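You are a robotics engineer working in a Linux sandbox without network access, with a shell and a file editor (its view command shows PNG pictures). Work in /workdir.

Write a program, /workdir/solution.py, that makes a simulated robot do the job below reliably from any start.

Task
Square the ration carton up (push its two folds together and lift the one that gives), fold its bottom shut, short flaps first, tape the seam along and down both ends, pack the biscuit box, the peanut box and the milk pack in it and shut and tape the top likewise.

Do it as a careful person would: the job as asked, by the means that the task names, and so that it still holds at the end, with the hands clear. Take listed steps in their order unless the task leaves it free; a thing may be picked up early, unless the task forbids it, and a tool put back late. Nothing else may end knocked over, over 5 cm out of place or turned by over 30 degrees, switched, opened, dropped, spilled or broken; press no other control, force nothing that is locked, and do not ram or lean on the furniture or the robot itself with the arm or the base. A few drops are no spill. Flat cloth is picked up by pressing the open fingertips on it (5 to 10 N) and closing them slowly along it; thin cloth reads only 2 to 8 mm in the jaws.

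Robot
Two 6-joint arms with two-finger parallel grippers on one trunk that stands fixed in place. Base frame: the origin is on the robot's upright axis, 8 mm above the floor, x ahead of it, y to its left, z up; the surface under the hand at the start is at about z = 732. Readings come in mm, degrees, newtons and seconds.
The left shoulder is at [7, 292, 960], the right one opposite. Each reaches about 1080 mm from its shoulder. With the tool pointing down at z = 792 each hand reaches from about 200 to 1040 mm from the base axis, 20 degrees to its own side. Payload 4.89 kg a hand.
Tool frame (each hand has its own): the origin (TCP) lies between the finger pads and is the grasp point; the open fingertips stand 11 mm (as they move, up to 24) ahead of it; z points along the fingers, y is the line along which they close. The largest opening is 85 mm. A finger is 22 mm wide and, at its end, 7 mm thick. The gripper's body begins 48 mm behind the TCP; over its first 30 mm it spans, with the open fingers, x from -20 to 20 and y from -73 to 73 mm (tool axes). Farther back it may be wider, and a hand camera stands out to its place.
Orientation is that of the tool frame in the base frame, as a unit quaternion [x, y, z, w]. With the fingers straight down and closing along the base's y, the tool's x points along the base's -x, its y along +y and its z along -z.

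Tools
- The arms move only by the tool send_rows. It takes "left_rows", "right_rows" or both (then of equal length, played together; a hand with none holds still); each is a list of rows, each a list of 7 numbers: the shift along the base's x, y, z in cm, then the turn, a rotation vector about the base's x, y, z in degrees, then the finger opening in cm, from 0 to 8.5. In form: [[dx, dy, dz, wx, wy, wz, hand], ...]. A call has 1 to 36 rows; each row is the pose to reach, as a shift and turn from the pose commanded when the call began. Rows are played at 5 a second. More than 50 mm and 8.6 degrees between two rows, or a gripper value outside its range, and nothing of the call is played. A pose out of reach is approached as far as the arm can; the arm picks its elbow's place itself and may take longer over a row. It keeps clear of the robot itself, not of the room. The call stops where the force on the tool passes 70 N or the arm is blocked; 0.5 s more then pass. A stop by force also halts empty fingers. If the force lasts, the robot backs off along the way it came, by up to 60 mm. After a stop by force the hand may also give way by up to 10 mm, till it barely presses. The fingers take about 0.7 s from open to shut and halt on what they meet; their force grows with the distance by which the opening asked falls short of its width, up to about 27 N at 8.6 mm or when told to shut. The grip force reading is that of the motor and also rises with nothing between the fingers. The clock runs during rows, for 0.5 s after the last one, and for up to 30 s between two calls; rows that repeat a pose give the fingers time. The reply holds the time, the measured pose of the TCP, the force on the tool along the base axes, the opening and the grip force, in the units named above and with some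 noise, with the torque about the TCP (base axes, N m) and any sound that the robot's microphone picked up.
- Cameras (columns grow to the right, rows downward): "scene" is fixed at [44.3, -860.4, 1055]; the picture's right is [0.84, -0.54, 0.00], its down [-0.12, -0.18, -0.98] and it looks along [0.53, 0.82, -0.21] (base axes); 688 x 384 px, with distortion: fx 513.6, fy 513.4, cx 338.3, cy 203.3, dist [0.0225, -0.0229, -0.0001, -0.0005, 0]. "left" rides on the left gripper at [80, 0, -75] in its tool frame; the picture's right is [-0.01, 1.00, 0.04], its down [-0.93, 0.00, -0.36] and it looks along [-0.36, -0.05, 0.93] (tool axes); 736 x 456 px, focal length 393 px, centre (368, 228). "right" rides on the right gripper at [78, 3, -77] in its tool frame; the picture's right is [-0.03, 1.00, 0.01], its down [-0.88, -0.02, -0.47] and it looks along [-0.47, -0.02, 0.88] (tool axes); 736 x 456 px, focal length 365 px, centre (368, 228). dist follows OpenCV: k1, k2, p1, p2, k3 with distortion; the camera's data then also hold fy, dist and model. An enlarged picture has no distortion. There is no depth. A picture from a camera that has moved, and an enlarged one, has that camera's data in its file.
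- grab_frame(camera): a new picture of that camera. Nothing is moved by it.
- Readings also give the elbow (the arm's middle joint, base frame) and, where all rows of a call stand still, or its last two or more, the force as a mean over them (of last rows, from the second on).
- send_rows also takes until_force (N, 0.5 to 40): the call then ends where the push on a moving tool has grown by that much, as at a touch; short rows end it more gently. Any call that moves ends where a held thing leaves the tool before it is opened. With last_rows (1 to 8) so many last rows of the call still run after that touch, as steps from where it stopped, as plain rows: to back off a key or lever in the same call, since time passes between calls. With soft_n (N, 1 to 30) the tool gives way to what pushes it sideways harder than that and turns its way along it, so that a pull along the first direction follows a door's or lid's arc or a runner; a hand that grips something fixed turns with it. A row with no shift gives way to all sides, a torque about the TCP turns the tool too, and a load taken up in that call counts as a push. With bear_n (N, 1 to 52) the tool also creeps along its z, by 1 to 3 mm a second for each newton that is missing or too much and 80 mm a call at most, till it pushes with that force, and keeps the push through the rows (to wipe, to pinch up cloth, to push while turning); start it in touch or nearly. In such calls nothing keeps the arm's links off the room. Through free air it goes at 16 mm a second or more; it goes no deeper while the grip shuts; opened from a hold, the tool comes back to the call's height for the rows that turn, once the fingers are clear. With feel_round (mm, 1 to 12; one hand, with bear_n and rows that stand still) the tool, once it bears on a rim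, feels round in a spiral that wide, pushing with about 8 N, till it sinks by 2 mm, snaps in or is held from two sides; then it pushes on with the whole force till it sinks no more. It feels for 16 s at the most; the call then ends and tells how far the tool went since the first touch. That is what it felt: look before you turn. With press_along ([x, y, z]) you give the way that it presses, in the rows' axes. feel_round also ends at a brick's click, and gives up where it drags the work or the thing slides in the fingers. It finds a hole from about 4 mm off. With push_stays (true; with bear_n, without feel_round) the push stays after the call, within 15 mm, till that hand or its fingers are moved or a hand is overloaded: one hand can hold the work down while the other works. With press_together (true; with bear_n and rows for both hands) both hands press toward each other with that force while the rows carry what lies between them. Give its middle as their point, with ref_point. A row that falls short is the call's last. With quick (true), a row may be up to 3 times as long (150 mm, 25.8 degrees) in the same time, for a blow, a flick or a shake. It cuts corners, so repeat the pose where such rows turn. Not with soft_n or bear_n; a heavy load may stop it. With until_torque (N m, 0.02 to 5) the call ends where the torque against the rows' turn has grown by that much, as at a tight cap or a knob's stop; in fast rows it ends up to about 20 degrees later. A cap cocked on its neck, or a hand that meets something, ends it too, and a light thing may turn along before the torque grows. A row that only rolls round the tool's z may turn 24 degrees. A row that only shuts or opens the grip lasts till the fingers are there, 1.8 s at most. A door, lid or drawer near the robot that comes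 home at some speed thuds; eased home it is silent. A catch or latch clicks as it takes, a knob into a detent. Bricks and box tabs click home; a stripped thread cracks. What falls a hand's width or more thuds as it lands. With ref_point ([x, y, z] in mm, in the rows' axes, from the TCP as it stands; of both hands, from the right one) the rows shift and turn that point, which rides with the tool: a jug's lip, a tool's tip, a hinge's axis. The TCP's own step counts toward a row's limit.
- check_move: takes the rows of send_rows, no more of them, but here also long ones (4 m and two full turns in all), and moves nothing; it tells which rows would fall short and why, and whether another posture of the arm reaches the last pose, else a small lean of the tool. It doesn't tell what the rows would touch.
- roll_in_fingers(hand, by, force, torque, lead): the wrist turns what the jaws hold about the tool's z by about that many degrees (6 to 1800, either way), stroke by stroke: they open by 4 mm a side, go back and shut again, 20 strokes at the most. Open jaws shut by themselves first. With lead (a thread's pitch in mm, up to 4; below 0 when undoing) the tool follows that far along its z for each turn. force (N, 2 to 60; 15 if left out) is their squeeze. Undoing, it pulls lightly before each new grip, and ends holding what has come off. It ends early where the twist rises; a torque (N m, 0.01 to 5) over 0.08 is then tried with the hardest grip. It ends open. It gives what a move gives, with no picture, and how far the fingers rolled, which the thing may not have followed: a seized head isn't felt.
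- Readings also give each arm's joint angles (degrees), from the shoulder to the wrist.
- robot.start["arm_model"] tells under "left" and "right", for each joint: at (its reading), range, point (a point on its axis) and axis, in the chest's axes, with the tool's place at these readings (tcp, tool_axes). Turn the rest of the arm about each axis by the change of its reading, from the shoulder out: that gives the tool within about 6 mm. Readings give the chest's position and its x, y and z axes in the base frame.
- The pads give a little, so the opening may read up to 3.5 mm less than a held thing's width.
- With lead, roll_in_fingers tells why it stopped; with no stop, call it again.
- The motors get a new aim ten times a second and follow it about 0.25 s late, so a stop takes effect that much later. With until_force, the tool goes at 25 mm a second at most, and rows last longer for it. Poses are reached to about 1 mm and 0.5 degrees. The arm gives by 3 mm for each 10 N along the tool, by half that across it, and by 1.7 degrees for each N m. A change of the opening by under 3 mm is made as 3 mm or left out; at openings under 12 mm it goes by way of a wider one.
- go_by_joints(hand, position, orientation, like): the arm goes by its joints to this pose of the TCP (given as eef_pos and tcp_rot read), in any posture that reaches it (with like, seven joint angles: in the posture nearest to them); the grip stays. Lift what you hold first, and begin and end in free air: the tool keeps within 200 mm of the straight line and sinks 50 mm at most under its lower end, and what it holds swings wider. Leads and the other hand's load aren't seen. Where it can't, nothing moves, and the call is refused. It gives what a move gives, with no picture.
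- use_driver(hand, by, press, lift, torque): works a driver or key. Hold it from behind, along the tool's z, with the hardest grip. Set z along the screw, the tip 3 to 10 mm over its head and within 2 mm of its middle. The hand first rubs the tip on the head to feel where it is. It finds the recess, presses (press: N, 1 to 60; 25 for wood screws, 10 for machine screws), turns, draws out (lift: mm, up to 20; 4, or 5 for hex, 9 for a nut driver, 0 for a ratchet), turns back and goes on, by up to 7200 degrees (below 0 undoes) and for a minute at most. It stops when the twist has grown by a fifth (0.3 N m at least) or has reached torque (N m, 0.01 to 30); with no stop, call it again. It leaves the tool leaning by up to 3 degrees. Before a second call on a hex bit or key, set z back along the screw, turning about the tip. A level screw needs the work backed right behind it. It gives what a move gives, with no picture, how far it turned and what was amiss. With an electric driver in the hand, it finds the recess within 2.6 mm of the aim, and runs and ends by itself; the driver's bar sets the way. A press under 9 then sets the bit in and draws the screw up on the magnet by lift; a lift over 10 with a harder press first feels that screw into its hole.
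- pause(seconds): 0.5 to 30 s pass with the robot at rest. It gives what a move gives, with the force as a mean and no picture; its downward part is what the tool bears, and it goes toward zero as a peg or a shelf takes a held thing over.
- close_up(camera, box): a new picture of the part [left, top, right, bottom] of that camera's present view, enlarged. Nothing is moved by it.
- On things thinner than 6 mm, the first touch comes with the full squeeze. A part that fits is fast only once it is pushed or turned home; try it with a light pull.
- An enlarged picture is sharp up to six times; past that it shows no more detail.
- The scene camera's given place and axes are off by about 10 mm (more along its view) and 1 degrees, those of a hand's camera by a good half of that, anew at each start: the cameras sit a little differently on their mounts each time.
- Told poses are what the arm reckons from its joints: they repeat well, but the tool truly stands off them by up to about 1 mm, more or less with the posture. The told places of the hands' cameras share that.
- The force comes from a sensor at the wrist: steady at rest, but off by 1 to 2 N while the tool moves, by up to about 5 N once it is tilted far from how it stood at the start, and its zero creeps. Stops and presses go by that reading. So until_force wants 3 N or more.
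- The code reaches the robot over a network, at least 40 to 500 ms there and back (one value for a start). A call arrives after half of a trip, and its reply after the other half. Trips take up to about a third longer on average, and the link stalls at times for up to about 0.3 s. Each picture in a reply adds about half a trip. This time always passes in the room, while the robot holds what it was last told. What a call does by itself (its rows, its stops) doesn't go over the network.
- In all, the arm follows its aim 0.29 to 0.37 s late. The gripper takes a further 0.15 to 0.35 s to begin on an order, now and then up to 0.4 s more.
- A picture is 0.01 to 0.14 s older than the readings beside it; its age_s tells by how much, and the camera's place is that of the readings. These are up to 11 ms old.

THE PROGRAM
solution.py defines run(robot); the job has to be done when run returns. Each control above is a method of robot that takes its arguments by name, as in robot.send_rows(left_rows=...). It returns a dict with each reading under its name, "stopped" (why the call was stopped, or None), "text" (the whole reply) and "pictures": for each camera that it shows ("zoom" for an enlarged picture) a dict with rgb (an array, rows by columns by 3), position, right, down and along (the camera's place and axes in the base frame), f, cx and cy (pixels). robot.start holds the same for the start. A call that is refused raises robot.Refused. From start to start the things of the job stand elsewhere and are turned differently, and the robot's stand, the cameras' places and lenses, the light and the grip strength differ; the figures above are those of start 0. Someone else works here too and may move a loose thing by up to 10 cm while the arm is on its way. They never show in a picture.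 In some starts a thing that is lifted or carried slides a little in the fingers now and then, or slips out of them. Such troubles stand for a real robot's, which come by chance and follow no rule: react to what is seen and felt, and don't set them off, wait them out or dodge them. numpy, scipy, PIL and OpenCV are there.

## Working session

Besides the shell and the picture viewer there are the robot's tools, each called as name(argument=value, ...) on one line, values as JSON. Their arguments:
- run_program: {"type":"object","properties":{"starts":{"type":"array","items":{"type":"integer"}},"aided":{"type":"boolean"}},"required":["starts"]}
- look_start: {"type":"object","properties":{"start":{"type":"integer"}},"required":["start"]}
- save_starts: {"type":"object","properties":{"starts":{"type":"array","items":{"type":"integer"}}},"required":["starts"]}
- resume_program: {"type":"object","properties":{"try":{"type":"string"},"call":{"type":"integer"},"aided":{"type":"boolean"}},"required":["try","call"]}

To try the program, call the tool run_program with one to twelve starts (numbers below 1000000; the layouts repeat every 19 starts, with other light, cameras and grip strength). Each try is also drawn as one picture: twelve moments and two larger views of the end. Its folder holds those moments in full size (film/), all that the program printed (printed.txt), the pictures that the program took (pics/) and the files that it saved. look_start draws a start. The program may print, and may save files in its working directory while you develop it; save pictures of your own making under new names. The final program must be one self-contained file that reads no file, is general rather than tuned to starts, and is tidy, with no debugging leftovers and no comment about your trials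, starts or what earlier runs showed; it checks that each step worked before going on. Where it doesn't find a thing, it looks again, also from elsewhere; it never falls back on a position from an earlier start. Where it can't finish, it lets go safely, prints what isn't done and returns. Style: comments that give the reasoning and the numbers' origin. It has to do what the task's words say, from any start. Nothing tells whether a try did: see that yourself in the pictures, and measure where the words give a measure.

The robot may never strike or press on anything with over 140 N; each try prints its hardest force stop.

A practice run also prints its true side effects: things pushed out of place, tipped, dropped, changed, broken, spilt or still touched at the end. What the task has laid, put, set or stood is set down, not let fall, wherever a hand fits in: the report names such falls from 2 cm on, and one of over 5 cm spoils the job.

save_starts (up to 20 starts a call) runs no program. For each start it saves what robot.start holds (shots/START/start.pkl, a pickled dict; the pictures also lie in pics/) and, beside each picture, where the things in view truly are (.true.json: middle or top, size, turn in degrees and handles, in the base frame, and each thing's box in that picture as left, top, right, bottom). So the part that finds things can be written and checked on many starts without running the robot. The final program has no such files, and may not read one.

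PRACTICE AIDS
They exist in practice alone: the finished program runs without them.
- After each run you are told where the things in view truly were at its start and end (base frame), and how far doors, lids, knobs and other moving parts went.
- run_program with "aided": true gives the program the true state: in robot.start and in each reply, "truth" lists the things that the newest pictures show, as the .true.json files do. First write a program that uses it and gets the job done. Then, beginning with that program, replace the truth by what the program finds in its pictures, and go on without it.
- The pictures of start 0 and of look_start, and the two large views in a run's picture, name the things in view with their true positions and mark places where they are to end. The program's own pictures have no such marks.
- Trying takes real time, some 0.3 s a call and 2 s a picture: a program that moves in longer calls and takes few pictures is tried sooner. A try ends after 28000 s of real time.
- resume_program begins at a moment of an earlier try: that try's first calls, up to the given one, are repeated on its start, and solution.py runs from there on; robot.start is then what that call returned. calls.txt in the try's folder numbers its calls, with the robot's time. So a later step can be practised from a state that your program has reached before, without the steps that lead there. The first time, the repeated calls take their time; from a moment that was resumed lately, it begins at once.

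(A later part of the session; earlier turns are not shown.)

```bash
cd /workdir && cat src/f_scene.py dev/tail.py dev/lg.sh
```

```text
# ------------------------------------------------------------------------------------ the scene

OTHER = {"left": "right", "right": "left"}


def nearer_hand(point):
    """The gun lies far out on the right; for all else the left arm has the freer side."""
    return "left" if point[1] > -200 else "right"


class Scene:
    """Where the things are, kept up to date by looking."""

    def __init__(self, hands):
        self.hands = hands
        self.table = 738.0          # the stated height, good to 10 mm until it has been seen and felt
        self.pose, self.sizes, self.blocks = {}, {}, {}
        self.shapes = {"gun": GUN, **GOODS}

    def obstacles(self, *without):
        return [block for name, blocks in self.blocks.items() if name not in without for block in blocks]

    def travel(self, goals, *without, **options):
        self.hands.travel(goals, self.obstacles(*without), self.table, **options)

    def look(self, **wishes):
        """A view by each hand named, as (target, wish for the viewpoint). An idle hand makes way."""
        poses = {hand: self.hands.aim[hand] if len(self.hands.load[hand]) else PARKED[hand] for hand in HANDS}
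        for hand, (target, wish) in wishes.items():
            poses[hand] = self.hands.viewpoint(hand, target, wish, poses[OTHER[hand]], self.obstacles(), self.table)
        self.travel({hand: poses[hand] for hand in HANDS if not len(self.hands.load[hand])}, opening=SHUT)
        return [self.hands.view(hand) for hand in wishes]

    def look_with_both(self, target, azimuth, tilt, distance, roll):
        """The wish is for the left hand; the right one mirrors it."""
        return self.look(left=(target, (azimuth, tilt, distance, roll)), right=(target, (-azimuth, tilt, distance, -roll)))

    def look_round(self, hand, target, *wishes):
        """Views by one hand, each (azimuth from the arm's foot, tilt, distance)."""
        foot = np.degrees(np.arctan2(*(ARM_BASE[hand] - target)[1::-1]))
        return [self.look(**{hand: (target, (foot + azimuth, tilt, distance, foot + azimuth))})[0]
                for azimuth, tilt, distance in wishes]

    def keep(self, name, pose, sizes=()):
        self.pose[name], self.sizes[name] = pose, sizes
        makers = {"gun": gun_blocks, "leaflet": leaflet_blocks}
        self.blocks[name] = makers[name](pose) if name in makers else [Block(pose.copy(), sizes)]

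    def keep_carton(self, shape, pose, sizes=None):
        corners = np.concatenate([corners for _, corners in shape.solids(*(shape.sizes if sizes is None else sizes))])
        low, high = corners.min(0), corners.max(0)
        self.shapes["carton"], self.pose["carton"], self.sizes["carton"] = shape, pose, sizes
        self.blocks["carton"] = [Block(pose @ shift(*(low + high)[:2] / 2), (*(high - low)[:2], high[2]))]

    def survey(self):
        """Find everything. Until the leaflet is known, the hands stay above its height."""
        self.blocks["unknown"] = [Block(place(850, -150, self.table, 0), (1200, 1800, 255))]
        self.hands.grip(HANDS, SHUT)
        views = []
        for ahead, apart in ((520, 200), (830, 200), (380, 80), (680, 380)):
            views += self.look(**{hand: ((ahead, side * apart - 180, self.table), (180, 20, 560, 180))
                                  for hand, side in zip(HANDS, (1, -1))})
            flat, score = spot(views, FLAT.patches, self.table, (650, -150), 480, range(0, 360, 6))
            if len(views) > 2 and score > 0.4:
                break
        else:
            raise Trouble("the flat carton was not found")

        # Seen from several sides and with the wrists rolled, the flat shows how the cameras really sit.
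        middle = (flat @ FLAT_MIDDLE)[:3, 3]
        for wish in ((140, 28, 540, 230), (110, 38, 560, 120), (80, 22, 470, 20), (150, 20, 310, 150)):
            views += self.look_with_both(middle, *wish)
        flat, _, _ = settle(views, FLAT, flat, rise=15, reaches=(30, 16, 8, 4), cameras=list(self.hands.cameras.values()))
        self.table = flat[2, 3]
        self.keep_carton(FLAT, flat)

        for attempt, side in enumerate((0, -250, 250)):
            views += self.look_with_both(middle + (300, side, 60), 160, 35, 600, 170)
            leaflet, score = spot(views, LEAFLET.patches, self.table, middle, 520, range(-90, 91, 3), self.blocks["carton"])
            if score > 0.3:
                break
        else:
            raise Trouble("the leaflet, which the arms have to keep clear of, was not found")
        self.keep("leaflet", leaflet)
        self.blocks["unknown"] = [Block(place(850, -150, self.table, 0), (1200, 1800, 110))]
        for name in ("gun", *GOODS):
            self.search(name, views, middle)
        del self.blocks["unknown"]

    def set_table(self, height):
        for pose in list(self.pose.values()) + [block.pose for block in self.obstacles()]:
            pose[2, 3] += height - self.table
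        self.table = height

    def bench(self):
        under = [block.corners() for name in ("carton", "gun", *GOODS) for block in self.blocks[name][:1]]
        return Bench(self.table, np.vstack(under + [apply(self.pose["leaflet"], outline(0, LEAFLET_WIDTH))]))

    def search(self, name, views, middle):
        """Spot a small thing in the views so far and confirm it from close by; failing that, look over
        more of the table."""
        shape, wrong = self.shapes[name], []
        for dx, dy in ((0, 380), (0, -380), (-200, 300), (250, 300), (250, -300), (-200, -300)):
            taken = self.obstacles("unknown", "leaflet", name) + wrong[-2:]
            pose, _ = spot(views, shape.patches, self.table, middle, 560, range(0, shape.period, 10), taken)
            if self.locate(name, pose):
                return
            wrong.append(Block(pose, (90, 90, 60)))
            views += self.look_round("left" if dy > 0 else "right", middle + (dx, dy, 0), (0, 35, 480))
        raise Trouble(f"the {name} was not found")

    def locate(self, name, near):
        """Measure a small thing from close by. Tells whether it is there, within 130 mm of that pose."""
        shape, target = self.shapes[name], near[:3, 3] + 30 * Z
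        hand, distance = nearer_hand(target), 400 if name == "gun" else 300
        views, best = [], (None, None, 0)
        for sides in (((50, 38), (-50, 38), (0, 10)), ((0, 45), (110, 30), (-110, 30))):
            views += self.look_round(hand, target, *[(*side, distance) for side in sides])
            for some in {len(views), 3}:    # the newest views alone tell more if it was moved meanwhile
                found = find(views[-some:], shape, self.table, target, 130, self.obstacles("unknown", "leaflet", name))
                best = max(best, found, key=lambda result: result[2])
            if best[2] > 0.7:
                break
        if best[2] > 0.55:
            self.keep(name, *best[:2])
        return best[2] > 0.55

    def locate_carton(self, *others):
        """Measure the carton, which the last step has left about as it is known to be, or in one of the other shapes."""
        expected, views = self.pose["carton"], []
        for wish in ((120, 40, 480, 120), (165, 35, 540, 165), (70, 35, 540, 70)):
            views += self.look_with_both(self.blocks["carton"][0].corners().mean(0), *wish)
            found = [(self.shapes["carton"], *settle(views, self.shapes["carton"], expected))]
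            if found[0][3] < 0.6:
                yaws = yaw_of(expected) + np.arange(-60, 61, 6)
                found += [(shape, *find(views[-4:], shape, self.table, expected[:3, 3], 150, yaws=yaws))
                          for shape in (self.shapes["carton"], *others)]
            shape, pose, sizes, support = max(found, key=lambda result: result[3])
            if support > (0.6 if len(views) < 6 else 0.4):
                return self.keep_carton(shape, pose, sizes)
        raise Trouble("the carton does not look as it should")

    def find_again(self, name):
        if name == "carton":
            self.locate_carton()
        elif not self.locate(name, self.pose[name]):
            last = self.pose[name][:3, 3]
            self.search(name, self.look_round(nearer_hand(last), last, (30, 25, 520), (-30, 25, 520)), self.pose["carton"][:3, 3])

    def still_there(self, name, hands):
        """How well the cameras of those hands, from where they are, see a thing in its known place."""
        views, shape, known = [self.hands.view(hand) for hand in hands], self.shapes[name], self.pose[name]
        pose, _, support = settle(views, shape, known, self.sizes[name], reaches=(8, 4))
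        if name in GOODS:           # a box that has moved lengthwise still fits with its long edges
            elsewhere, _, better = find(views, shape, self.table, known[:3, 3], 110, self.obstacles("leaflet", name))
            pose = elsewhere if better > support + 0.05 else pose
        return support if norm((pose - known)[:3, 3]) < 9 else 0.0

    def glance(self, name):
        """See that a small thing is where it was, and find it again if not."""
        target = self.pose[name][:3, 3] + 30 * Z
        hand = nearer_hand(target)
        self.look_round(hand, target, (0, 25, 320))
        if self.still_there(name, [hand]) < 0.5:
            self.find_again(name)

    def tape_seen(self, rim):
        """For the far end, the seam and the near end: whether tape shows all along, or None where no camera can tell."""
        carton, top, yaw = self.pose["carton"], top_of(rim), yaw_of(self.pose["carton"])
        views = [self.look(left=(apply(carton, [(end * END, 0, top - 20)])[0], (yaw + 90 - 90 * end, 45, 270, yaw - 60)))[0]
                 for end in (-1, 1)]
        down = top - np.linspace(12, 40, 5)
        return [strip_shows(views, carton, points, normal) for points, normal in (
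            ([(-END, 0, z) for z in down], -X), ([(x, 0, top) for x in np.linspace(-95, 95, 20)], Z), ([(END, 0, z) for z in down], X))]




# ---- dev only: record views, trace calls, save the state at each stage
import pickle as _pk, time as _time, traceback as _tb, inspect as _ins, io as _io, base64 as _b64
_D={'views':[],'n':0,'truth':[],'T':{},'fits':[]}; _STATE=None; _STOP=999
def _P(p): return '(%.1f %.1f %.1f %.1f)'%(*p[:3,3],yaw_of(p))
def _wrap(owner,name,after):
    old=owner[name] if isinstance(owner,dict) else getattr(owner,name)
    def new(*a,**k):
        r=old(*a,**k); after(r,*a,**k); return r
    if isinstance(owner,dict): owner[name]=new
    else: setattr(owner,name,new)
def _tag():
    return '/'.join([f.function for f in _ins.stack(0) if f.function not in('new','_tag','_view','_note','look','look_round','look_with_both','view','run','_run','<module>','note','move','<lambda>','<listcomp>','go','hover_both','_fit','_run_code','_run_module_as_main')][:3]).replace('travel/travel','T')
def _angles(T):
    T={t['name'].replace('ration carton ',''):t for t in T}; g=lambda n:'%d'%T[n]['now'] if n in T and 'now' in T[n] else '-'; c=T.get('ration carton')
    return 'W'+g('right wall')+' B '+' '.join(g(x+' bottom flap') for x in('left','right','front','back'))+' T '+' '.join(g(x+' top flap') for x in('left','right','front','back'))+(' C%s y%s t%s'%([int(x) for x in c['centre']],c['yaw'],c['tilt']) if c else '')+(' M%s'%((np.array(T['left wall']['centre'])+T['right wall']['centre'])/2) if 'left wall' in T and 'right wall' in T else '')
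def _note(r,s,reply):
    _D['n']+=1
    if reply.get('truth') and reply.get('pictures'):
        _D['truth'].append((_D['n'],reply['truth'])); a=_angles(reply['truth'])
        if a!=_D.get('a') and a.count('-')<14: _LOG.write('%d = %s\n'%(_D['n'],a)); _D['a']=a
    x=[l for l in reply['text'].split('\n') if l.startswith('stopped') or 'out of reach' in l or 'would meet' in l]
    if 'left_eef_pos' in reply:
        F=lambda h:'(%.1f %.1f %.1f)'%tuple(s.force(h))
        _LOG.write('%d t%.0f %s L%s R%s w %.1f %.1f %s %s\n'%(_D['n'],reply['clock'],_tag(),F('left'),F('right'),s.width('left'),s.width('right'),reply.get('heard',''),[l.replace('the force on the tool changed by as much as was asked','touch').split('; the commanded')[0][:200] for l in x] or ''))
def _view(v,s,hand): v.n=_D['n']; _D['views'].append(dict(n=_D['n'],hand=hand,tag=_tag(),balls=np.vstack([s.balls(h) for h in HANDS]),poses={h:s.pose(h) for h in HANDS},known=dict(_D['job'].scene.pose)))
def _say(*a): _LOG.write('%d # %s\n'%(_D['n'],' '.join(map(str,a))))
def _fit(r,views,shape,pose,*a,**k):
    if 'find' in _tag().split('/') or 'genexpr' in _tag(): return
    _say('fit',_tag(),_P(r[0]),np.round(r[1],1),'%.2f'%r[2],'from',_P(pose) if np.ndim(pose) else '')
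    _D['fits'].append(dict(n=_D['n'],tag=_tag(),views=[v.n for v in views],solids=[(c,apply(r[0],q)) for c,q in shape.solids(*r[1])],pose=r[0],sizes=r[1],support=r[2],start=pose))
_wrap(Hands,'note',_note); _wrap(Hands,'view',_view); _wrap(globals(),'settle',_fit); _wrap(globals(),'find',_fit)
_wrap(globals(),'spot',lambda r,*a,**k:_say('spot',_tag(),_P(r[0]),'%.2f'%r[1]))
_wrap(Job,'way',lambda r,s,n:_say('way',n,r,'%.0f'%s.steps[n].best(s.carton,s.scene.obstacles('carton'))[0]))
_wrap(globals(),'plan_erecting',lambda r,*a:_say('plan A %.0f'%r[0],_P(r[1])))
_wrap(globals(),'plan_work',lambda r,*a:_say('plan B %.0f'%r[0],_P(r[1]),r[3]))
_wrap(globals(),'plan_packing',lambda r,*a:'best' in _tag() or _say('plan pick %.0f'%r[0],r[1]))
_wrap(globals(),'plan_filling',lambda r,*a:_say('plan C',_P(r[-1]) if r else 'stay'))
_wrap(Scene,'tape_seen',lambda r,*a:_say('tape seen',r))
_wrap(Job,'run_tape',lambda r,*a:_say('tape heard',r))
_wrap(Scene,'still_there',lambda r,s,n,h:_say('still',n,_tag(),'%.2f'%r))
_print=print
def print(*a,**k):
    _print(*a,**k)
    if '_LOG' in globals(): _say('PRINT',*a)
_wrap(Scene,'set_table',lambda r,s,h:_say('table %.1f'%h))
_wrap(globals(),'fit_held_gun',lambda r,v,t,g:_say('held gun',np.round(apply(g@inv(r[0]),[ROLLER])-ROLLER,1),'%.2f'%r[1]))
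_wrap(globals(),'gun_raising',lambda r,*a:_say('raising',8*(len(r)-2)))
_cs=carton_shape
def carton_shape(*a):
    s=_cs(*a); s.args=a; return s
_oe=on_end_shape
def on_end_shape(*a):
    s=_oe(*a); s.args=a; return s
class _Save(_pk.Pickler):
    def persistent_id(s,o):
        if o is _D['job'].hands.robot: return ('robot',)
        if isinstance(o,Shape) and hasattr(o,'args'): return ('shape',tuple(map(float,o.args)))
        if isinstance(o,(type,Shape)):
            for k,v in {**globals(),**GOODS}.items():
                if v is o and k!='Rotation': return ('name',k)
class _Load(_pk.Unpickler):
    def persistent_load(s,p): return s.robot if p[0]=='robot' else (carton_shape if len(p[1])>1 else on_end_shape)(*p[1]) if p[0]=='shape' else {**globals(),**GOODS}[p[1]]
def _steps(job):
    job.steps={**closing_steps(),**(erecting_steps(job.order) if job.order else {}),**(taping_steps(job.slant) if job.slant is not None else {})}
_stages=Job.stages; _init=Job.__init__
def _new_init(job,robot):
    _init(job,robot); _D['job']=job; _D['first']=0
    if _STATE:
        u=_Load(_io.BytesIO(_b64.b64decode(_STATE))); u.robot=robot; _D['first'],_D['n'],d=u.load()
        for k in('hands','scene'): d[k].__dict__={**getattr(job,k).__dict__,**d[k].__dict__}
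        job.__dict__.update(d); _steps(job); job.hands.reading={**job.hands.reading,**robot.start}
def _new_stages(job):
    def wrapped(k,name,f):
        def new():
            if _D.get('k')==k: return f()
            _D['k']=k
            job.hands.reading={a:b for a,b in job.hands.reading.items() if a not in('pictures','truth','arm_model','text')}
            _Save(open('state%02d.pkl'%k,'wb')).dump((k,_D['n'],{a:b for a,b in job.__dict__.items() if a!='steps'}))
            _say('STAGE',k,name)
            if k>=_STOP: raise KeyboardInterrupt
            f()
        return name,new
    return [wrapped(k,*s) for k,s in enumerate(_stages(job))][_D['first']:]
Job.__init__=_new_init; Job.stages=_new_stages
_run=run
def run(robot):
    global _LOG
    _LOG=open('log.txt','w',buffering=1); t=_time.time()
    try: _run(robot)
    except KeyboardInterrupt: pass
    except Exception: _tb.print_exc()
    job=_D.pop('job'); h,s=job.hands,job.scene
    _D.update(casts={k:c.casts for k,c in h.cameras.items()},error={k:c.error for k,c in h.cameras.items()},pose=s.pose,sizes=s.sizes)
    _pk.dump(_D,open('views.pkl','wb')); print('real',round(_time.time()-t))
#!/bin/bash
# lg.sh RUN FROM_STAGE [TO_STAGE]: the log without plain travels
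awk -v a=$2 -v b=${3:-99} '/STAGE/{on=($4>=a && $4<=b)} on' /workdir/runs/$1/log.txt | grep -v -E '^[0-9]+ t[0-9]+ T/.*[0-9]  $' | cut -c1-${W:-190}
```

run_program(starts=[0,3,9,13], aided=true)

```text
start 0: the program ran to its end; ended at 824 s after 385 calls; force stops 0; side effects: none; picture: runs/036_start0/film.png
truly, at the start (base frame, mm): ration carton middle [402.0, -167.0, 733.0], turned -79.0 degrees; biscuit box middle [342.0, 41.0, 752.0], turned 13.0 degrees; ration carton inside top [353.0, -176.0, 805.0], turned -79.0 degrees; peanut box middle [453.0, 114.0, 749.0], turned 12.0 degrees; milk pack middle [620.0, 25.0, 777.0], turned 42.0 degrees; ration carton left top flap middle [481.0, -116.0, 740.0], turned to 0.0 degrees (shut 90.0, open 0.0); ration carton right wall middle [435.0, -339.0, 736.0], turned to 2.0 degrees (shut 90.0, open 0.0); ration carton back wall middle [429.0, -304.0, 742.0], turned to 178.0 degrees (shut 90.0, open 0.0); ration carton right top flap middle [521.0, -322.0, 736.0], turned to -0.0 degrees (shut 90.0, open 0.0); ration carton back top flap middle [518.0, -287.0, 742.0], turned to 0.0 degrees (shut 90.0, open 0.0); ration carton front top flap middle [492.0, -149.0, 733.0], turned to 0.0 degrees (shut 90.0, open 0.0); ration carton right bottom flap middle [350.0, -355.0, 736.0], turned to -0.0 degrees (shut 90.0, open 0.0); ration carton back bottom flap middle [339.0, -321.0, 742.0], turned to 0.0 degrees (shut 90.0, open 0.0); ration carton left wall middle [396.0, -132.0, 740.0], turned to 2.0 degrees (shut 90.0, open 0.0); red tape gun middle [468.0, -621.0, 760.0], turned 32.0 degrees; leaflet middle [784.0, -217.0, 864.0], turned -95.0 degrees
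truly, at the end (base frame, mm): ration carton middle [407.0, -28.0, 789.0], turned 48.0 degrees; red tape gun middle [469.0, -618.0, 760.0], turned 33.0 degrees
truly, parts that move: ration carton left top flap turns from 90 (shut) to 0 (open) degrees: 0 at the start, -0.1 to 145.6 on the way, 90 at the end; ration carton right wall turns from 90 (shut) to 0 (open) degrees: 2 at the start, 2 to 134.8 on the way, 87.6 at the end; ration carton back wall turns from 90 (shut) to 0 (open) degrees: 178 at the start, 45.2 to 178 on the way, 92.4 at the end; ration carton right top flap turns from 90 (shut) to 0 (open) degrees: -0 at the start, -0 to 146.7 on the way, 90 at the end; ration carton back top flap turns from 90 (shut) to 0 (open) degrees: 0 at the start, -88.8 to 90.4 on the way, 90.3 at the end; ration carton front top flap turns from 90 (shut) to 0 (open) degrees: 0 at the start, -89 to 90.3 on the way, 90.3 at the end; ration carton right bottom flap turns from 90 (shut) to 0 (open) degrees: -0 at the start, -0 to 145.5 on the way, 89.7 at the end; ration carton back bottom flap turns from 90 (shut) to 0 (open) degrees: 0 at the start, 0 to 90.4 on the way, 90 at the end
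real 1180

start 3: the program ran to its end; ended at 781 s after 331 calls; force stops 0; side effects: none; picture: runs/036_start3/film.png
truly, at the start (base frame, mm): ration carton middle [454.0, -103.0, 751.0], turned -116.0 degrees; biscuit box middle [398.0, 207.0, 768.0], turned -48.0 degrees; ration carton inside top [410.0, -81.0, 822.0], turned -116.0 degrees; peanut box middle [505.0, 220.0, 765.0], turned 44.0 degrees; milk pack middle [429.0, 64.0, 795.0], turned 29.0 degrees; ration carton front top flap middle [536.0, -143.0, 751.0], turned to 0.0 degrees (shut 90.0, open 0.0); ration carton left top flap middle [548.0, -110.0, 757.0], turned to 0.0 degrees (shut 90.0, open 0.0); ration carton back top flap middle [474.0, -269.0, 759.0], turned to 0.0 degrees (shut 90.0, open 0.0); ration carton left wall middle [470.0, -71.0, 757.0], turned to 2.0 degrees (shut 90.0, open 0.0); ration carton back wall middle [392.0, -228.0, 759.0], turned to 178.0 degrees (shut 90.0, open 0.0); leaflet middle [772.0, -84.0, 881.0], turned -87.0 degrees; ration carton left bottom flap middle [391.0, -33.0, 757.0], turned to 0.0 degrees (shut 90.0, open 0.0); ration carton front bottom flap middle [372.0, -62.0, 751.0], turned to 0.0 degrees (shut 90.0, open 0.0); ration carton back bottom flap middle [310.0, -188.0, 759.0], turned to 0.0 degrees (shut 90.0, open 0.0); red tape gun middle [544.0, -523.0, 778.0], turned -11.0 degrees
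truly, at the end (base frame, mm): ration carton middle [486.0, -183.0, 875.0], turned -150.0 degrees; biscuit box middle [398.0, 207.0, 768.0], turned -48.0 degrees; ration carton inside top [522.0, -245.0, 925.0], turned -150.0 degrees; peanut box middle [505.0, 220.0, 765.0], turned 44.0 degrees; milk pack middle [429.0, 64.0, 795.0], turned 29.0 degrees; ration carton right bottom flap middle [459.0, -283.0, 927.0], turned to 90.0 degrees (shut 90.0, open 0.0); red tape gun middle [559.0, -524.0, 778.0], turned -11.0 degrees; ration carton right wall middle [427.0, -300.0, 875.0], turned to 88.0 degrees (shut 90.0, open 0.0); ration carton back bottom flap middle [536.0, -279.0, 931.0], turned to 90.3 degrees (shut 90.0, open 0.0); ration carton back wall middle [554.0, -310.0, 875.0], turned to 92.0 degrees (shut 90.0, open 0.0)
truly, parts that move: ration carton front top flap turns from 90 (shut) to 0 (open) degrees: 0 at the start, -0.7 to 0.9 on the way, 0.9 at the end; ration carton left top flap turns from 90 (shut) to 0 (open) degrees: 0 at the start, 0 to 0 on the way, 0 at the end; ration carton back top flap turns from 90 (shut) to 0 (open) degrees: 0 at the start, 0 to 1.8 on the way, 0.4 at the end; ration carton left wall turns from 90 (shut) to 0 (open) degrees: 2 at the start, 2 to 134.9 on the way, 88 at the end; ration carton back wall turns from 90 (shut) to 0 (open) degrees: 178 at the start, 45.1 to 178 on the way, 92 at the end; ration carton left bottom flap turns from 90 (shut) to 0 (open) degrees: 0 at the start, 0 to 142.5 on the way, 90 at the end; ration carton front bottom flap turns from 90 (shut) to 0 (open) degrees: 0 at the start, 0 to 90.3 on the way, 90.3 at the end; ration carton back bottom flap turns from 90 (shut) to 0 (open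) degrees: 0 at the start, 0 to 90.4 on the way, 90.3 at the end
Letting go, because tape is missing on the far end.
Letting go, because tape is missing on the far end.
Letting go, because tape is missing on the far end.
Letting go, because an arm did not reach its pose.
Not done: tape the bottom; tip the carton onto its end; set it upright; slide it clear of the goods; open its top; pack the biscuit box; pack the peanut box; pack the milk pack; slide the carton back; fold the top's short flaps; fold the top's long flaps; tape the top; take the hands away
real 1122

start 9: the program ran to its end; ended at 1052 s after 503 calls; force stops 0; side effects: none; picture: runs/036_start9/film.png
truly, at the start (base frame, mm): ration carton middle [664.0, -227.0, 739.0], turned -91.0 degrees; biscuit box middle [840.0, 89.0, 756.0], turned -165.0 degrees; ration carton inside top [614.0, -226.0, 811.0], turned -91.0 degrees; peanut box middle [834.0, 228.0, 754.0], turned 133.0 degrees; milk pack middle [739.0, 8.0, 788.0], turned -100.0 degrees; ration carton back bottom flap middle [570.0, -365.0, 748.0], turned to 0.0 degrees (shut 90.0, open 0.0); ration carton right bottom flap middle [573.0, -400.0, 742.0], turned to -0.0 degrees (shut 90.0, open 0.0); ration carton back wall middle [661.0, -367.0, 748.0], turned to 178.0 degrees (shut 90.0, open 0.0); ration carton right wall middle [661.0, -402.0, 742.0], turned to 2.0 degrees (shut 90.0, open 0.0); red tape gun middle [660.0, -577.0, 766.0], turned -25.0 degrees; ration carton right top flap middle [748.0, -403.0, 742.0], turned to -0.0 degrees (shut 90.0, open 0.0); ration carton back top flap middle [753.0, -368.0, 748.0], turned to 0.0 degrees (shut 90.0, open 0.0); ration carton front bottom flap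 middle [572.0, -225.0, 739.0], turned to 0.0 degrees (shut 90.0, open 0.0); ration carton left bottom flap middle [577.0, -190.0, 746.0], turned to 0.0 degrees (shut 90.0, open 0.0); ration carton left wall middle [664.0, -192.0, 746.0], turned to 2.0 degrees (shut 90.0, open 0.0); ration carton front top flap middle [755.0, -229.0, 739.0], turned to 0.0 degrees (shut 90.0, open 0.0)
truly, at the end (base frame, mm): ration carton middle [657.0, -212.0, 864.0], turned -3.0 degrees; biscuit box middle [840.0, 89.0, 756.0], turned -165.0 degrees; ration carton inside top [662.0, -140.0, 914.0], turned -3.0 degrees; peanut box middle [834.0, 228.0, 754.0], turned 133.0 degrees; milk pack middle [739.0, 8.0, 788.0], turned -100.0 degrees; ration carton left bottom flap middle [594.0, -137.0, 916.0], turned to 90.0 degrees (shut 90.0, open 0.0); ration carton left wall middle [558.0, -134.0, 864.0], turned to 87.3 degrees (shut 90.0, open 0.0)
truly, parts that move: ration carton back bottom flap turns from 90 (shut) to 0 (open) degrees: 0 at the start, -0.4 to 90.2 on the way, 90.2 at the end; ration carton right bottom flap turns from 90 (shut) to 0 (open) degrees: -0 at the start, -0 to 147.7 on the way, 90 at the end; ration carton back wall turns from 90 (shut) to 0 (open) degrees: 178 at the start, 45 to 178 on the way, 92.7 at the end; ration carton right wall turns from 90 (shut) to 0 (open) degrees: 2 at the start, 2 to 135 on the way, 87.3 at the end; ration carton right top flap turns from 90 (shut) to 0 (open) degrees: -0 at the start, -0 to -0 on the way, -0 at the end; ration carton back top flap turns from 90 (shut) to 0 (open) degrees: 0 at the start, -0.2 to 1.2 on the way, 1.2 at the end; ration carton front bottom flap turns from 90 (shut) to 0 (open) degrees: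 0 at the start, -0.2 to 90.4 on the way, 90.3 at the end; ration carton left bottom flap turns from 90 (shut) to 0 (open) degrees: 0 at the start, 0 to 145.6 on the way, 90 at the end
Letting go, because the load slipped from the fingers.
Letting go, because the gun was not found.
Letting go, because the gun was not found.
Letting go, because the gun was not found.
Not done: tape the bottom; tip the carton onto its end; set it upright; slide it clear of the goods; open its top; pack the biscuit box; pack the peanut box; pack the milk pack; slide the carton back; fold the top's short flaps; fold the top's long flaps; tape the top; take the hands away
real 1377

start 13: the program ran to its end; ended at 758 s after 341 calls; force stops 0; side effects: none; picture: runs/036_start13/film.png
truly, at the start (base frame, mm): ration carton middle [467.0, -33.0, 740.0], turned -78.0 degrees; biscuit box middle [319.0, 208.0, 757.0], turned -51.0 degrees; ration carton inside top [418.0, -43.0, 812.0], turned -78.0 degrees; peanut box middle [518.0, 230.0, 754.0], turned 138.0 degrees; milk pack middle [405.0, 137.0, 789.0], turned -30.0 degrees; ration carton back top flap middle [585.0, -150.0, 749.0], turned to 0.0 degrees (shut 90.0, open 0.0); ration carton right top flap middle [589.0, -186.0, 743.0], turned to -0.0 degrees (shut 90.0, open 0.0); ration carton back wall middle [496.0, -170.0, 749.0], turned to 178.0 degrees (shut 90.0, open 0.0); ration carton right wall middle [503.0, -204.0, 743.0], turned to 2.0 degrees (shut 90.0, open 0.0); red tape gun middle [558.0, -414.0, 768.0], turned 52.0 degrees; ration carton back bottom flap middle [407.0, -189.0, 749.0], turned to 0.0 degrees (shut 90.0, open 0.0); ration carton right bottom flap middle [418.0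, -222.0, 743.0], turned to -0.0 degrees (shut 90.0, open 0.0); ration carton front top flap middle [556.0, -14.0, 740.0], turned to 0.0 degrees (shut 90.0, open 0.0); leaflet middle [837.0, -31.0, 871.0], turned -82.0 degrees; ration carton left top flap middle [545.0, 20.0, 747.0], turned to 0.0 degrees (shut 90.0, open 0.0); ration carton left wall middle [459.0, 2.0, 747.0], turned to 2.0 degrees (shut 90.0, open 0.0)
truly, at the end (base frame, mm): ration carton middle [537.0, 21.0, 865.0], turned 172.0 degrees; biscuit box middle [319.0, 208.0, 757.0], turned -51.0 degrees; ration carton inside top [528.0, -50.0, 915.0], turned 172.0 degrees; peanut box middle [518.0, 230.0, 754.0], turned 138.0 degrees; milk pack middle [405.0, 137.0, 789.0], turned -30.0 degrees; ration carton front bottom flap middle [533.0, -14.0, 921.0], turned to 90.3 degrees (shut 90.0, open 0.0); ration carton right bottom flap middle [455.0, -42.0, 917.0], turned to 90.0 degrees (shut 90.0, open 0.0); ration carton right wall middle [419.0, -36.0, 865.0], turned to 87.9 degrees (shut 90.0, open 0.0)
truly, parts that move: ration carton back top flap turns from 90 (shut) to 0 (open) degrees: 0 at the start, -0.1 to 1.4 on the way, 0.7 at the end; ration carton right top flap turns from 90 (shut) to 0 (open) degrees: -0 at the start, -0 to -0 on the way, -0 at the end; ration carton back wall turns from 90 (shut) to 0 (open) degrees: 178 at the start, 45.2 to 178 on the way, 92.1 at the end; ration carton right wall turns from 90 (shut) to 0 (open) degrees: 2 at the start, 2 to 134.8 on the way, 87.9 at the end; ration carton back bottom flap turns from 90 (shut) to 0 (open) degrees: 0 at the start, -0.1 to 90.4 on the way, 90.3 at the end; ration carton right bottom flap turns from 90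 (shut) to 0 (open) degrees: -0 at the start, -0 to 145.7 on the way, 90 at the end; ration carton front top flap turns from 90 (shut) to 0 (open) degrees: 0 at the start, 0 to 1.5 on the way, 1.5 at the end; ration carton left top flap turns from 90 (shut) to 0 (open) degrees: 0 at the start, 0 to 0 on the way, 0 at the end
Letting go, because tape is missing on the far end.
Letting go, because tape is missing on the far end.
Letting go, because tape is missing on the far end.
Letting go, because tape is missing on the far end.
Not done: tape the bottom; tip the carton onto its end; set it upright; slide it clear of the goods; open its top; pack the biscuit box; pack the peanut box; pack the milk pack; slide the carton back; fold the top's short flaps; fold the top's long flaps; tape the top; take the hands away
real 1126
```

View /workdir/runs/036_start0/film.png

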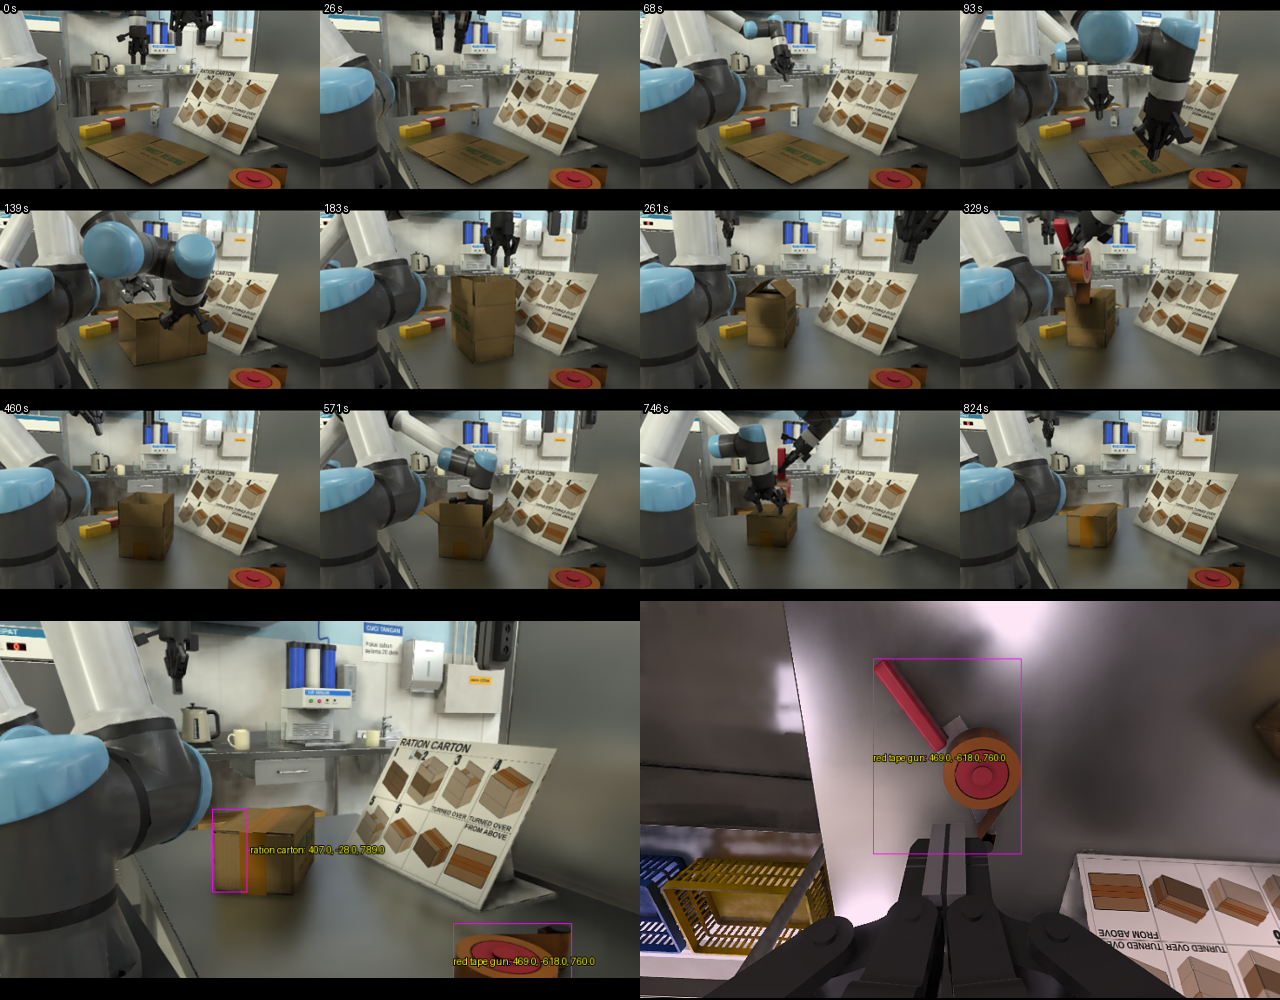

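```bash
cd /workdir; W=150 dev/lg.sh 036_start0 6 6 | grep -v '# fit\|# spot'; echo; W=150 dev/lg.sh 036_start3 6 6 | grep -v '# fit\|# spot' | head -60
```

```text
134 # STAGE 6 tape the bottom
136 = W- B 88 - 48 - T - - - - C[406, -22, 858] y-132.0 t90
138 = W87 B 88 88 48 48 T - 0 - 0 C[406, -22, 858] y-132.0 t90 M[458. -71. 858.]
140 = W- B 88 - 48 - T - - - - C[406, -22, 858] y-132.0 t90
142 # still gun hover/take/tape 0.64
143 t269 take/tape/persist L(-0.5 -1.6 0.2) R(-1.1 -1.9 1.0) w 49.9 49.6  
144 t271 grip/take/tape L(-0.8 -1.5 -0.2) R(-2.1 -2.1 2.0) w 49.9 22.1  
144 # raising 80
145 t274 tape/persist L(-0.7 -0.8 -0.4) R(0.4 2.1 -5.4) w 49.9 22.1  
145 # way tape start (80, 0, 28, 86) 10
148 = W87 B 88 88 48 48 T - - - - C[406, -22, 858] y-132.0 t90 M[458. -71. 858.]
150 # held gun [[-0.8 -2.5 -4.7]] 0.46
152 t291 run_tape/tape/persist L(2.3 2.1 20.8) R(-0.1 1.5 -5.0) w 88.0 22.1  
153 t295 run_tape/tape/persist L(2.1 2.6 21.1) R(-0.9 0.9 -4.5) w 88.0 22.1  
154 t298 lean/run_tape/tape L(-0.1 -0.4 21.3) R(2.9 4.7 -4.6) w 88.0 22.1  
155 t301 run_tape/tape/persist L(-0.6 -1.2 20.9) R(1.9 3.9 -5.2) w 88.0 22.1 rip, rip 
156 t304 run_tape/tape/persist L(2.4 2.4 20.7) R(0.8 3.3 1.7) w 88.0 22.1 rip 
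157 t306 press/run_tape/tape L(2.8 2.6 20.8) R(0.8 3.3 4.0) w 88.0 22.1  
158 t309 press/run_tape/tape L(2.5 2.9 20.9) R(0.7 1.7 2.9) w 88.0 22.1 rip, rip 
159 t311 run_tape/tape/persist L(0.5 -0.8 -0.3) R(-0.5 1.3 -3.1) w 85.2 22.1  ['stopped in row 4 (left hand): the held thing left the tool']
160 t312 carry_on/run_tape/tape L(0.3 -0.9 0.0) R(0.0 1.5 1.9) w 85.2 22.1  
161 t314 carry_on/run_tape/tape L(0.5 -0.2 -0.4) R(-0.2 1.2 2.1) w 85.2 22.1  
163 t323 press/run_tape/tape L(0.6 -2.1 -0.2) R(-0.3 2.4 6.3) w 85.2 22.1 rip, rip, rip 
164 t324 run_tape/tape/persist L(-0.1 -1.9 -0.6) R(-0.7 1.5 4.4) w 85.2 22.1  
165 t329 run_tape/tape/persist L(0.5 -1.4 -0.3) R(-1.3 -0.9 -4.7) w 85.2 22.1  
165 # way tape end (-40, 35) 35
167 t335 run_tape/tape/persist L(-1.8 0.0 21.6) R(-1.4 -0.7 -4.3) w 85.6 22.1  
168 t337 lean/run_tape/tape L(-1.2 -0.3 20.9) R(-5.2 -4.3 -4.0) w 85.6 23.2 rip 
169 t340 run_tape/tape/persist L(-1.1 -0.3 20.7) R(-4.8 -4.2 -3.7) w 85.6 23.2 rip 
170 t342 run_tape/tape/persist L(0.1 -0.8 20.9) R(-7.2 -6.7 -1.1) w 85.6 23.6 snap 
171 t345 run_tape/tape/persist L(-1.2 -0.7 20.9) R(-0.7 0.8 -4.9) w 85.6 22.1  
172 t347 run_tape/tape/persist L(-1.6 -1.8 0.3) R(-1.1 0.1 -4.7) w 85.2 22.1  
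172 # tape heard [True, True, True]
172 # raising 80
174 t356 put_back/tape/persist L(-0.3 -0.9 -0.1) R(0.5 -1.5 -1.0) w 85.2 22.1  
175 t357 touch/put_back/tape L(-0.2 -1.3 0.2) R(-0.5 -1.8 -1.7) w 85.2 22.1  ['stopped in row 4 (right hand): touch']
176 t359 grip/release/put_back L(-0.1 -1.3 0.1) R(-0.9 -2.4 0.9) w 85.2 50.9  
177 t360 put_back/tape/persist L(-0.5 -0.7 0.2) R(-0.6 -2.2 -0.2) w 85.2 50.9  
179 = W87 B 90 90 90 90 T 0 0 0 0 C[404, -24, 858] y-131.0 t90 M[456.  -73.5 858. ]
182 = W87 B 90 90 90 90 T 0 - 0 0 C[404, -24, 858] y-131.0 t90 M[456.  -73.5 858. ]
184 = W87 B 90 90 90 90 T 0 0 0 0 C[404, -24, 858] y-131.0 t90 M[456.  -73.5 858. ]
184 # tape seen [np.True_, np.True_, np.True_]

130 # STAGE 6 tape the bottom
132 = W88 B - 88 47 48 T - 0 - 0 C[492, -178, 875] y-151.0 t90
134 = W88 B 88 88 47 48 T - 0 0 0 C[492, -178, 875] y-151.0 t90 M[ 524.5 -242.   875. ]
136 = W88 B 88 88 47 48 T 0 0 - 0 C[492, -178, 875] y-151.0 t90 M[ 524.5 -242.   875. ]
138 = W88 B 88 88 47 48 T - 0 0 0 C[492, -178, 875] y-151.0 t90 M[ 524.5 -242.   875. ]
138 # still gun hover/take/tape 0.74
139 t309 take/tape/persist L(-0.2 0.3 0.9) R(2.1 0.1 1.0) w 49.6 50.1  
140 t311 grip/take/tape L(0.1 0.2 0.8) R(2.2 0.3 1.0) w 49.6 22.1  
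140 # raising 72
141 t315 tape/persist L(-0.1 0.3 0.8) R(-3.3 -0.4 -4.3) w 49.6 22.1  
141 # way tape start (55, 0, 18, 81) 22
144 = W- B 88 - 47 48 T 0 - - -
146 = W- B 88 - 47 48 T 0 - - - C[492, -178, 875] y-151.0 t90
146 # held gun [[-2.9 -2.   0.9]] 0.55
148 t332 run_tape/tape/persist L(1.5 2.0 16.8) R(-2.4 -1.0 -4.2) w 87.9 22.1  
149 t337 run_tape/tape/persist L(1.6 1.4 16.8) R(-2.7 -0.4 -3.7) w 87.9 22.1  
150 t340 lean/run_tape/tape L(1.2 1.2 17.1) R(2.4 2.6 -3.7) w 87.9 22.4  
151 t343 run_tape/tape/persist L(-0.2 0.4 17.1) R(1.6 1.5 -5.1) w 87.9 22.4 rip, rip 
152 t346 run_tape/tape/persist L(1.8 1.4 16.4) R(-0.2 0.9 7.7) w 87.9 22.1 rip 
153 t348 press/run_tape/tape L(1.5 1.2 16.7) R(0.3 0.9 5.1) w 87.9 22.1  
154 t352 press/run_tape/tape L(1.7 1.5 16.6) R(-1.8 0.5 5.9) w 87.9 22.1 rip, rip 
155 t354 run_tape/tape/persist L(0.0 0.2 0.7) R(-1.9 0.6 6.4) w 85.1 22.1  
157 t363 press/run_tape/tape L(-0.3 -0.1 0.3) R(-1.5 0.0 4.0) w 85.1 22.1 rip, rip, rip 
158 t365 run_tape/tape/persist L(-0.5 0.0 0.6) R(-2.5 -0.1 4.7) w 85.1 22.1  
159 t368 run_tape/tape/persist L(-0.5 0.2 0.3) R(-1.9 -0.5 -3.9) w 85.1 22.1  
159 # way tape end (-40, 35) 28
161 t375 run_tape/tape/persist L(0.6 0.5 17.2) R(-2.0 -0.6 -4.0) w 85.7 22.1  
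162 t377 lean/run_tape/tape L(0.7 0.6 17.3) R(-6.2 -2.8 -3.7) w 85.7 23.2 rip 
163 t380 run_tape/tape/persist L(0.6 0.6 16.7) R(-4.9 -2.1 -2.9) w 85.7 23.2 rip 
164 t383 run_tape/tape/persist L(1.3 0.8 16.6) R(-10.2 -4.8 0.2) w 85.7 23.5 snap 
165 t386 run_tape/tape/persist L(-0.4 0.4 17.3) R(-2.7 -0.7 -4.1) w 85.7 22.1  
166 t388 run_tape/tape/persist L(-1.4 0.0 0.3) R(-2.6 -0.8 -4.3) w 85.1 22.1  
166 # tape heard [True, True, True]
166 # raising 72
168 t398 put_back/tape/persist L(0.1 -0.1 0.6) R(1.9 0.2 -3.5) w 85.1 22.1  
169 t399 touch/put_back/tape L(-0.1 -0.5 0.9) R(2.0 0.3 -2.8) w 85.1 22.1  ['stopped in row 4 (right hand): touch']
170 t401 grip/release/put_back L(-0.4 0.0 0.1) R(1.9 0.3 0.4) w 85.1 50.7  
171 t403 put_back/tape/persist L(-0.4 0.2 0.2) R(1.7 0.0 -0.2) w 85.1 50.7  
173 = W88 B 90 90 90 90 T - 0 0 1 C[490, -180, 875] y-151.0 t90 M[ 522.5 -244.5  875. ]
176 = W88 B 90 90 90 90 T - - - - C[490, -180, 875] y-151.0 t90
179 = W88 B 90 90 90 90 T 0 - 0 1 C[490, -180, 875] y-151.0 t90 M[ 522.5 -244.5  875. ]
181 = W88 B 90 90 90 90 T 0 0 0 1 C[490, -180, 875] y-151.0 t90 M[ 522.5 -244.5  875. ]
181 # tape seen [np.False_, np.True_, np.True_]
181 # PRINT Letting go, because tape is missing on the far end.
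184 = W88 B 90 90 90 90 T - 0 0 1 C[490, -180, 875] y-151.0 t90 M[ 522.5 -244.5  875. ]
187 = W88 B 90 90 90 90 T - - - - C[490, -180, 875] y-151.0 t90
190 = W88 B 90 90 90 90 T - - - - C[490, -180, 875] y-151.0 t90 M[ 522.5 -244.5  875. ]
193 = W88 B 90 90 90 90 T - 0 - 1 C[490, -180, 875] y-151.0 t90
195 = W88 B 90 90 90 90 T 0 - 0 1 C[490, -180, 875] y-151.0 t90 M[ 522.5 -244.5  875. ]
197 = W88 B 90 90 90 90 T 0 0 - 1 C[490, -180, 875] y-151.0 t90 M[ 522.5 -244.5  875. ]
199 = W88 B 90 90 90 90 T 0 - 0 1 C[490, -180, 875] y-151.0 t90 M[ 522.5 -244.5  875. ]
199 # still gun hover/take/tape 0.70
200 t457 take/tape/persist L(-0.3 -0.1 0.7) R(1.6 -0.2 0.8) w 49.6 49.6  
201 t459 grip/take/tape L(-0.7 0.6 0.8) R(1.8 -0.3 0.5) w 49.6 22.1  
201 # raising 72
202 t462 tape/persist L(-0.1 -0.4 0.8) R(-2.9 -0.8 -4.8) w 49.6 22.1  
202 # way tape start (55, 0, 18, 81) 22
205 = W- B 90 - 90 90 T 0 - - -
207 = W- B 90 - 90 90 T 0 - - - C[490, -180, 875] y-151.0 t90
207 # held gun [[-2.6 -2.1  0.3]] 0.60
```

```bash
cd /workdir && cat dev/t11.py dev/off.py dev/fits.py; ls runs/036_start3 runs/036_start3/pics | head -30
```

```text
exec(open('/workdir/dev/off.py').read())
import inspect
src=open('/workdir/src/d_vision.py').read(); i=src.index('def strip_shows'); exec(src[i:src.index('def fit_held')].replace("    shown = contrast","    print(np.round(contrast,2))\n    shown = contrast"))
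for run in sys.argv[1:]:
    cams,V=load_views('runs/'+run,lambda r:'ends' in r['tag'] or 'tape_seen' in r['tag'])
    for k in range(0,len(V),2):
        views=V[k:k+2]; carton=views[0].r['known']['carton']; top=top_of(RIM_INVERTED if k==0 else RIM_UPRIGHT)
        down = top - np.linspace(12, 40, 5)
        print(run,[strip_shows(views, carton, points, normal) for points, normal in (
            ([(-END, 0, z) for z in down], -X), ([(x, 0, top) for x in np.linspace(-95, 95, 20)], Z), ([(END, 0, z) for z in down], X))])
"""Offline helpers: exec the sources, load saved views, draw models."""
import os,sys,glob,json,pickle,time,re
from PIL import Image
for f in sorted(glob.glob('/workdir/src/*.py')): exec(compile(open(f).read(),f,'exec'))
TR=pickle.load(open('/workdir/dev/truths.pkl','rb'))
TR[8].setdefault('ration carton',dict(centre=[331,-156,742],yaw=-62))
def picture(p):
    c=json.load(open(p[:-4]+'.json')); c['rgb']=np.array(Image.open(p).convert('RGB')); return c
def balls_of(rd):
    class R: start=rd
    h=Hands(R); return np.vstack([h.balls(k) for k in HANDS])
def old_views(d):
    log=pickle.load(open(d+'/log.pkl','rb')); cams={h:Camera() for h in HANDS}; V=[]
    for f in sorted(glob.glob(d+'/pics/*_[lr]*.png')):
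        n,h=os.path.basename(f)[:-4].split('_'); V.append(View(cams[h],picture(f),balls_of([r for r in log[:int(n)+1] if 'left_eef_pos' in r][-1])))
    return cams,V
def load_views(d,pick=lambda r:True,calibrated=True):
    cams={h:Camera() for h in HANDS}; V=[]
    D=pickle.load(open(d+'/views.pkl','rb'))
    for h in HANDS:
        cams[h].casts=list(D['casts'][h])
        if calibrated: cams[h].error=D['error'][h]
    files=sorted(glob.glob(d+'/pics/*_[lr]*.png'),key=lambda f:int(os.path.basename(f).split('_')[0]))[-len(D['views']):]
    for r,f in zip(D['views'],files):
        assert r['hand'] in f
        if pick(r):
            v=View(cams[r['hand']],picture(f),r['balls']); v.r=r; V.append(v)
    return cams,V
def true_pose(s,k):
    T=TR[s%19]; z=T['milk pack']['foot_top_z'][0]
    if k not in T: return None
    P=place(*T[k]['centre'][:2],z,T[k]['yaw'])
    return P@turn(Z,90)@shift(-96.5) if k=='leaflet' else P
def err(P,Q,period=360):
    if Q is None: return '[%d %d %d]'%(P[0,3],P[1,3],yaw_of(P))
    D=inv(Q)@P; return '(%.1f %.1f %.1f %.1f)'%(*D[:3,3],wrap(yaw_of(D),period))
def draw(views,solids,out='/workdir/dev/m.png',cols=3,w=620,marks=True):
    ims=[]
    for v in views:
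        im=np.ascontiguousarray((255*(v.rgb/255)**0.8*(0.55+0.45*v.free[...,None])).astype(np.uint8))
        for group in (solids(v) if callable(solids) else solids):
            for c,P in group:
                if ((P-v.told[:3,3])@v.told[:3,2]).min()>20: cv2.polylines(im,[cv2.convexHull((v.project(P)*16).astype(np.int32))],True,(0,255,255),1,cv2.LINE_AA,4)
            m=outline_marks(v,group,4) if marks else None
            if m:
                for p,s in zip(m[2],m[3]): cv2.circle(im,tuple(map(int,np.round(p))),2,(0,255,0) if s>0.08 else (255,0,255),-1)
        if hasattr(v,'r'): cv2.putText(im,'%d %s'%(v.r['n'],v.r['tag']),(4,18),0,0.6,(255,255,0),2)
        ims.append(cv2.resize(im,(w,w*456//736),interpolation=cv2.INTER_AREA))
    ims+=[0*ims[0]]*(-len(ims)%cols)
    Image.fromarray(np.vstack([np.hstack(ims[i:i+cols]) for i in range(0,len(ims),cols)])).save(out)
def posed(shape,P,sizes=None): return [(c,apply(P,q)) for c,q in shape.solids(*(shape.sizes if sizes is None else sizes))]
def leaf_solid(P): return [(None,apply(P@turn(Y,LEAFLET_LEAN),[(0,y,z) for y in(-210,210) for z in(0,297)]))]
"""fits.py RUN N...: draw the fits logged at those call numbers."""
import sys; exec(open('/workdir/dev/off.py').read())
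d='runs/'+sys.argv[1]; D=pickle.load(open(d+'/views.pkl','rb')); by={}
for n in map(int,sys.argv[2:]):
    f=[f for f in D['fits'] if f['n']==n][0]
    for k in f['views']: by[k]=f
cams,V=load_views(d,lambda r:r['n'] in by)
draw(V,lambda v:[by[v.r['n']]['solids']],cols=2 if len(V)<5 else 3,w=736 if len(V)<5 else 600)
runs/036_start3:
calls.txt
film
film.png
log.txt
pics
printed.txt
solution.py
state00.pkl
state01.pkl
state02.pkl
state03.pkl
state04.pkl
state05.pkl
state06.pkl
views.pkl

runs/036_start3/pics:
000_left.json
000_left.png
000_right.json
000_right.png
000_scene.json
000_scene.png
004_left.json
004_left.png
005_right.json
005_right.png
007_left.json
007_left.png
```

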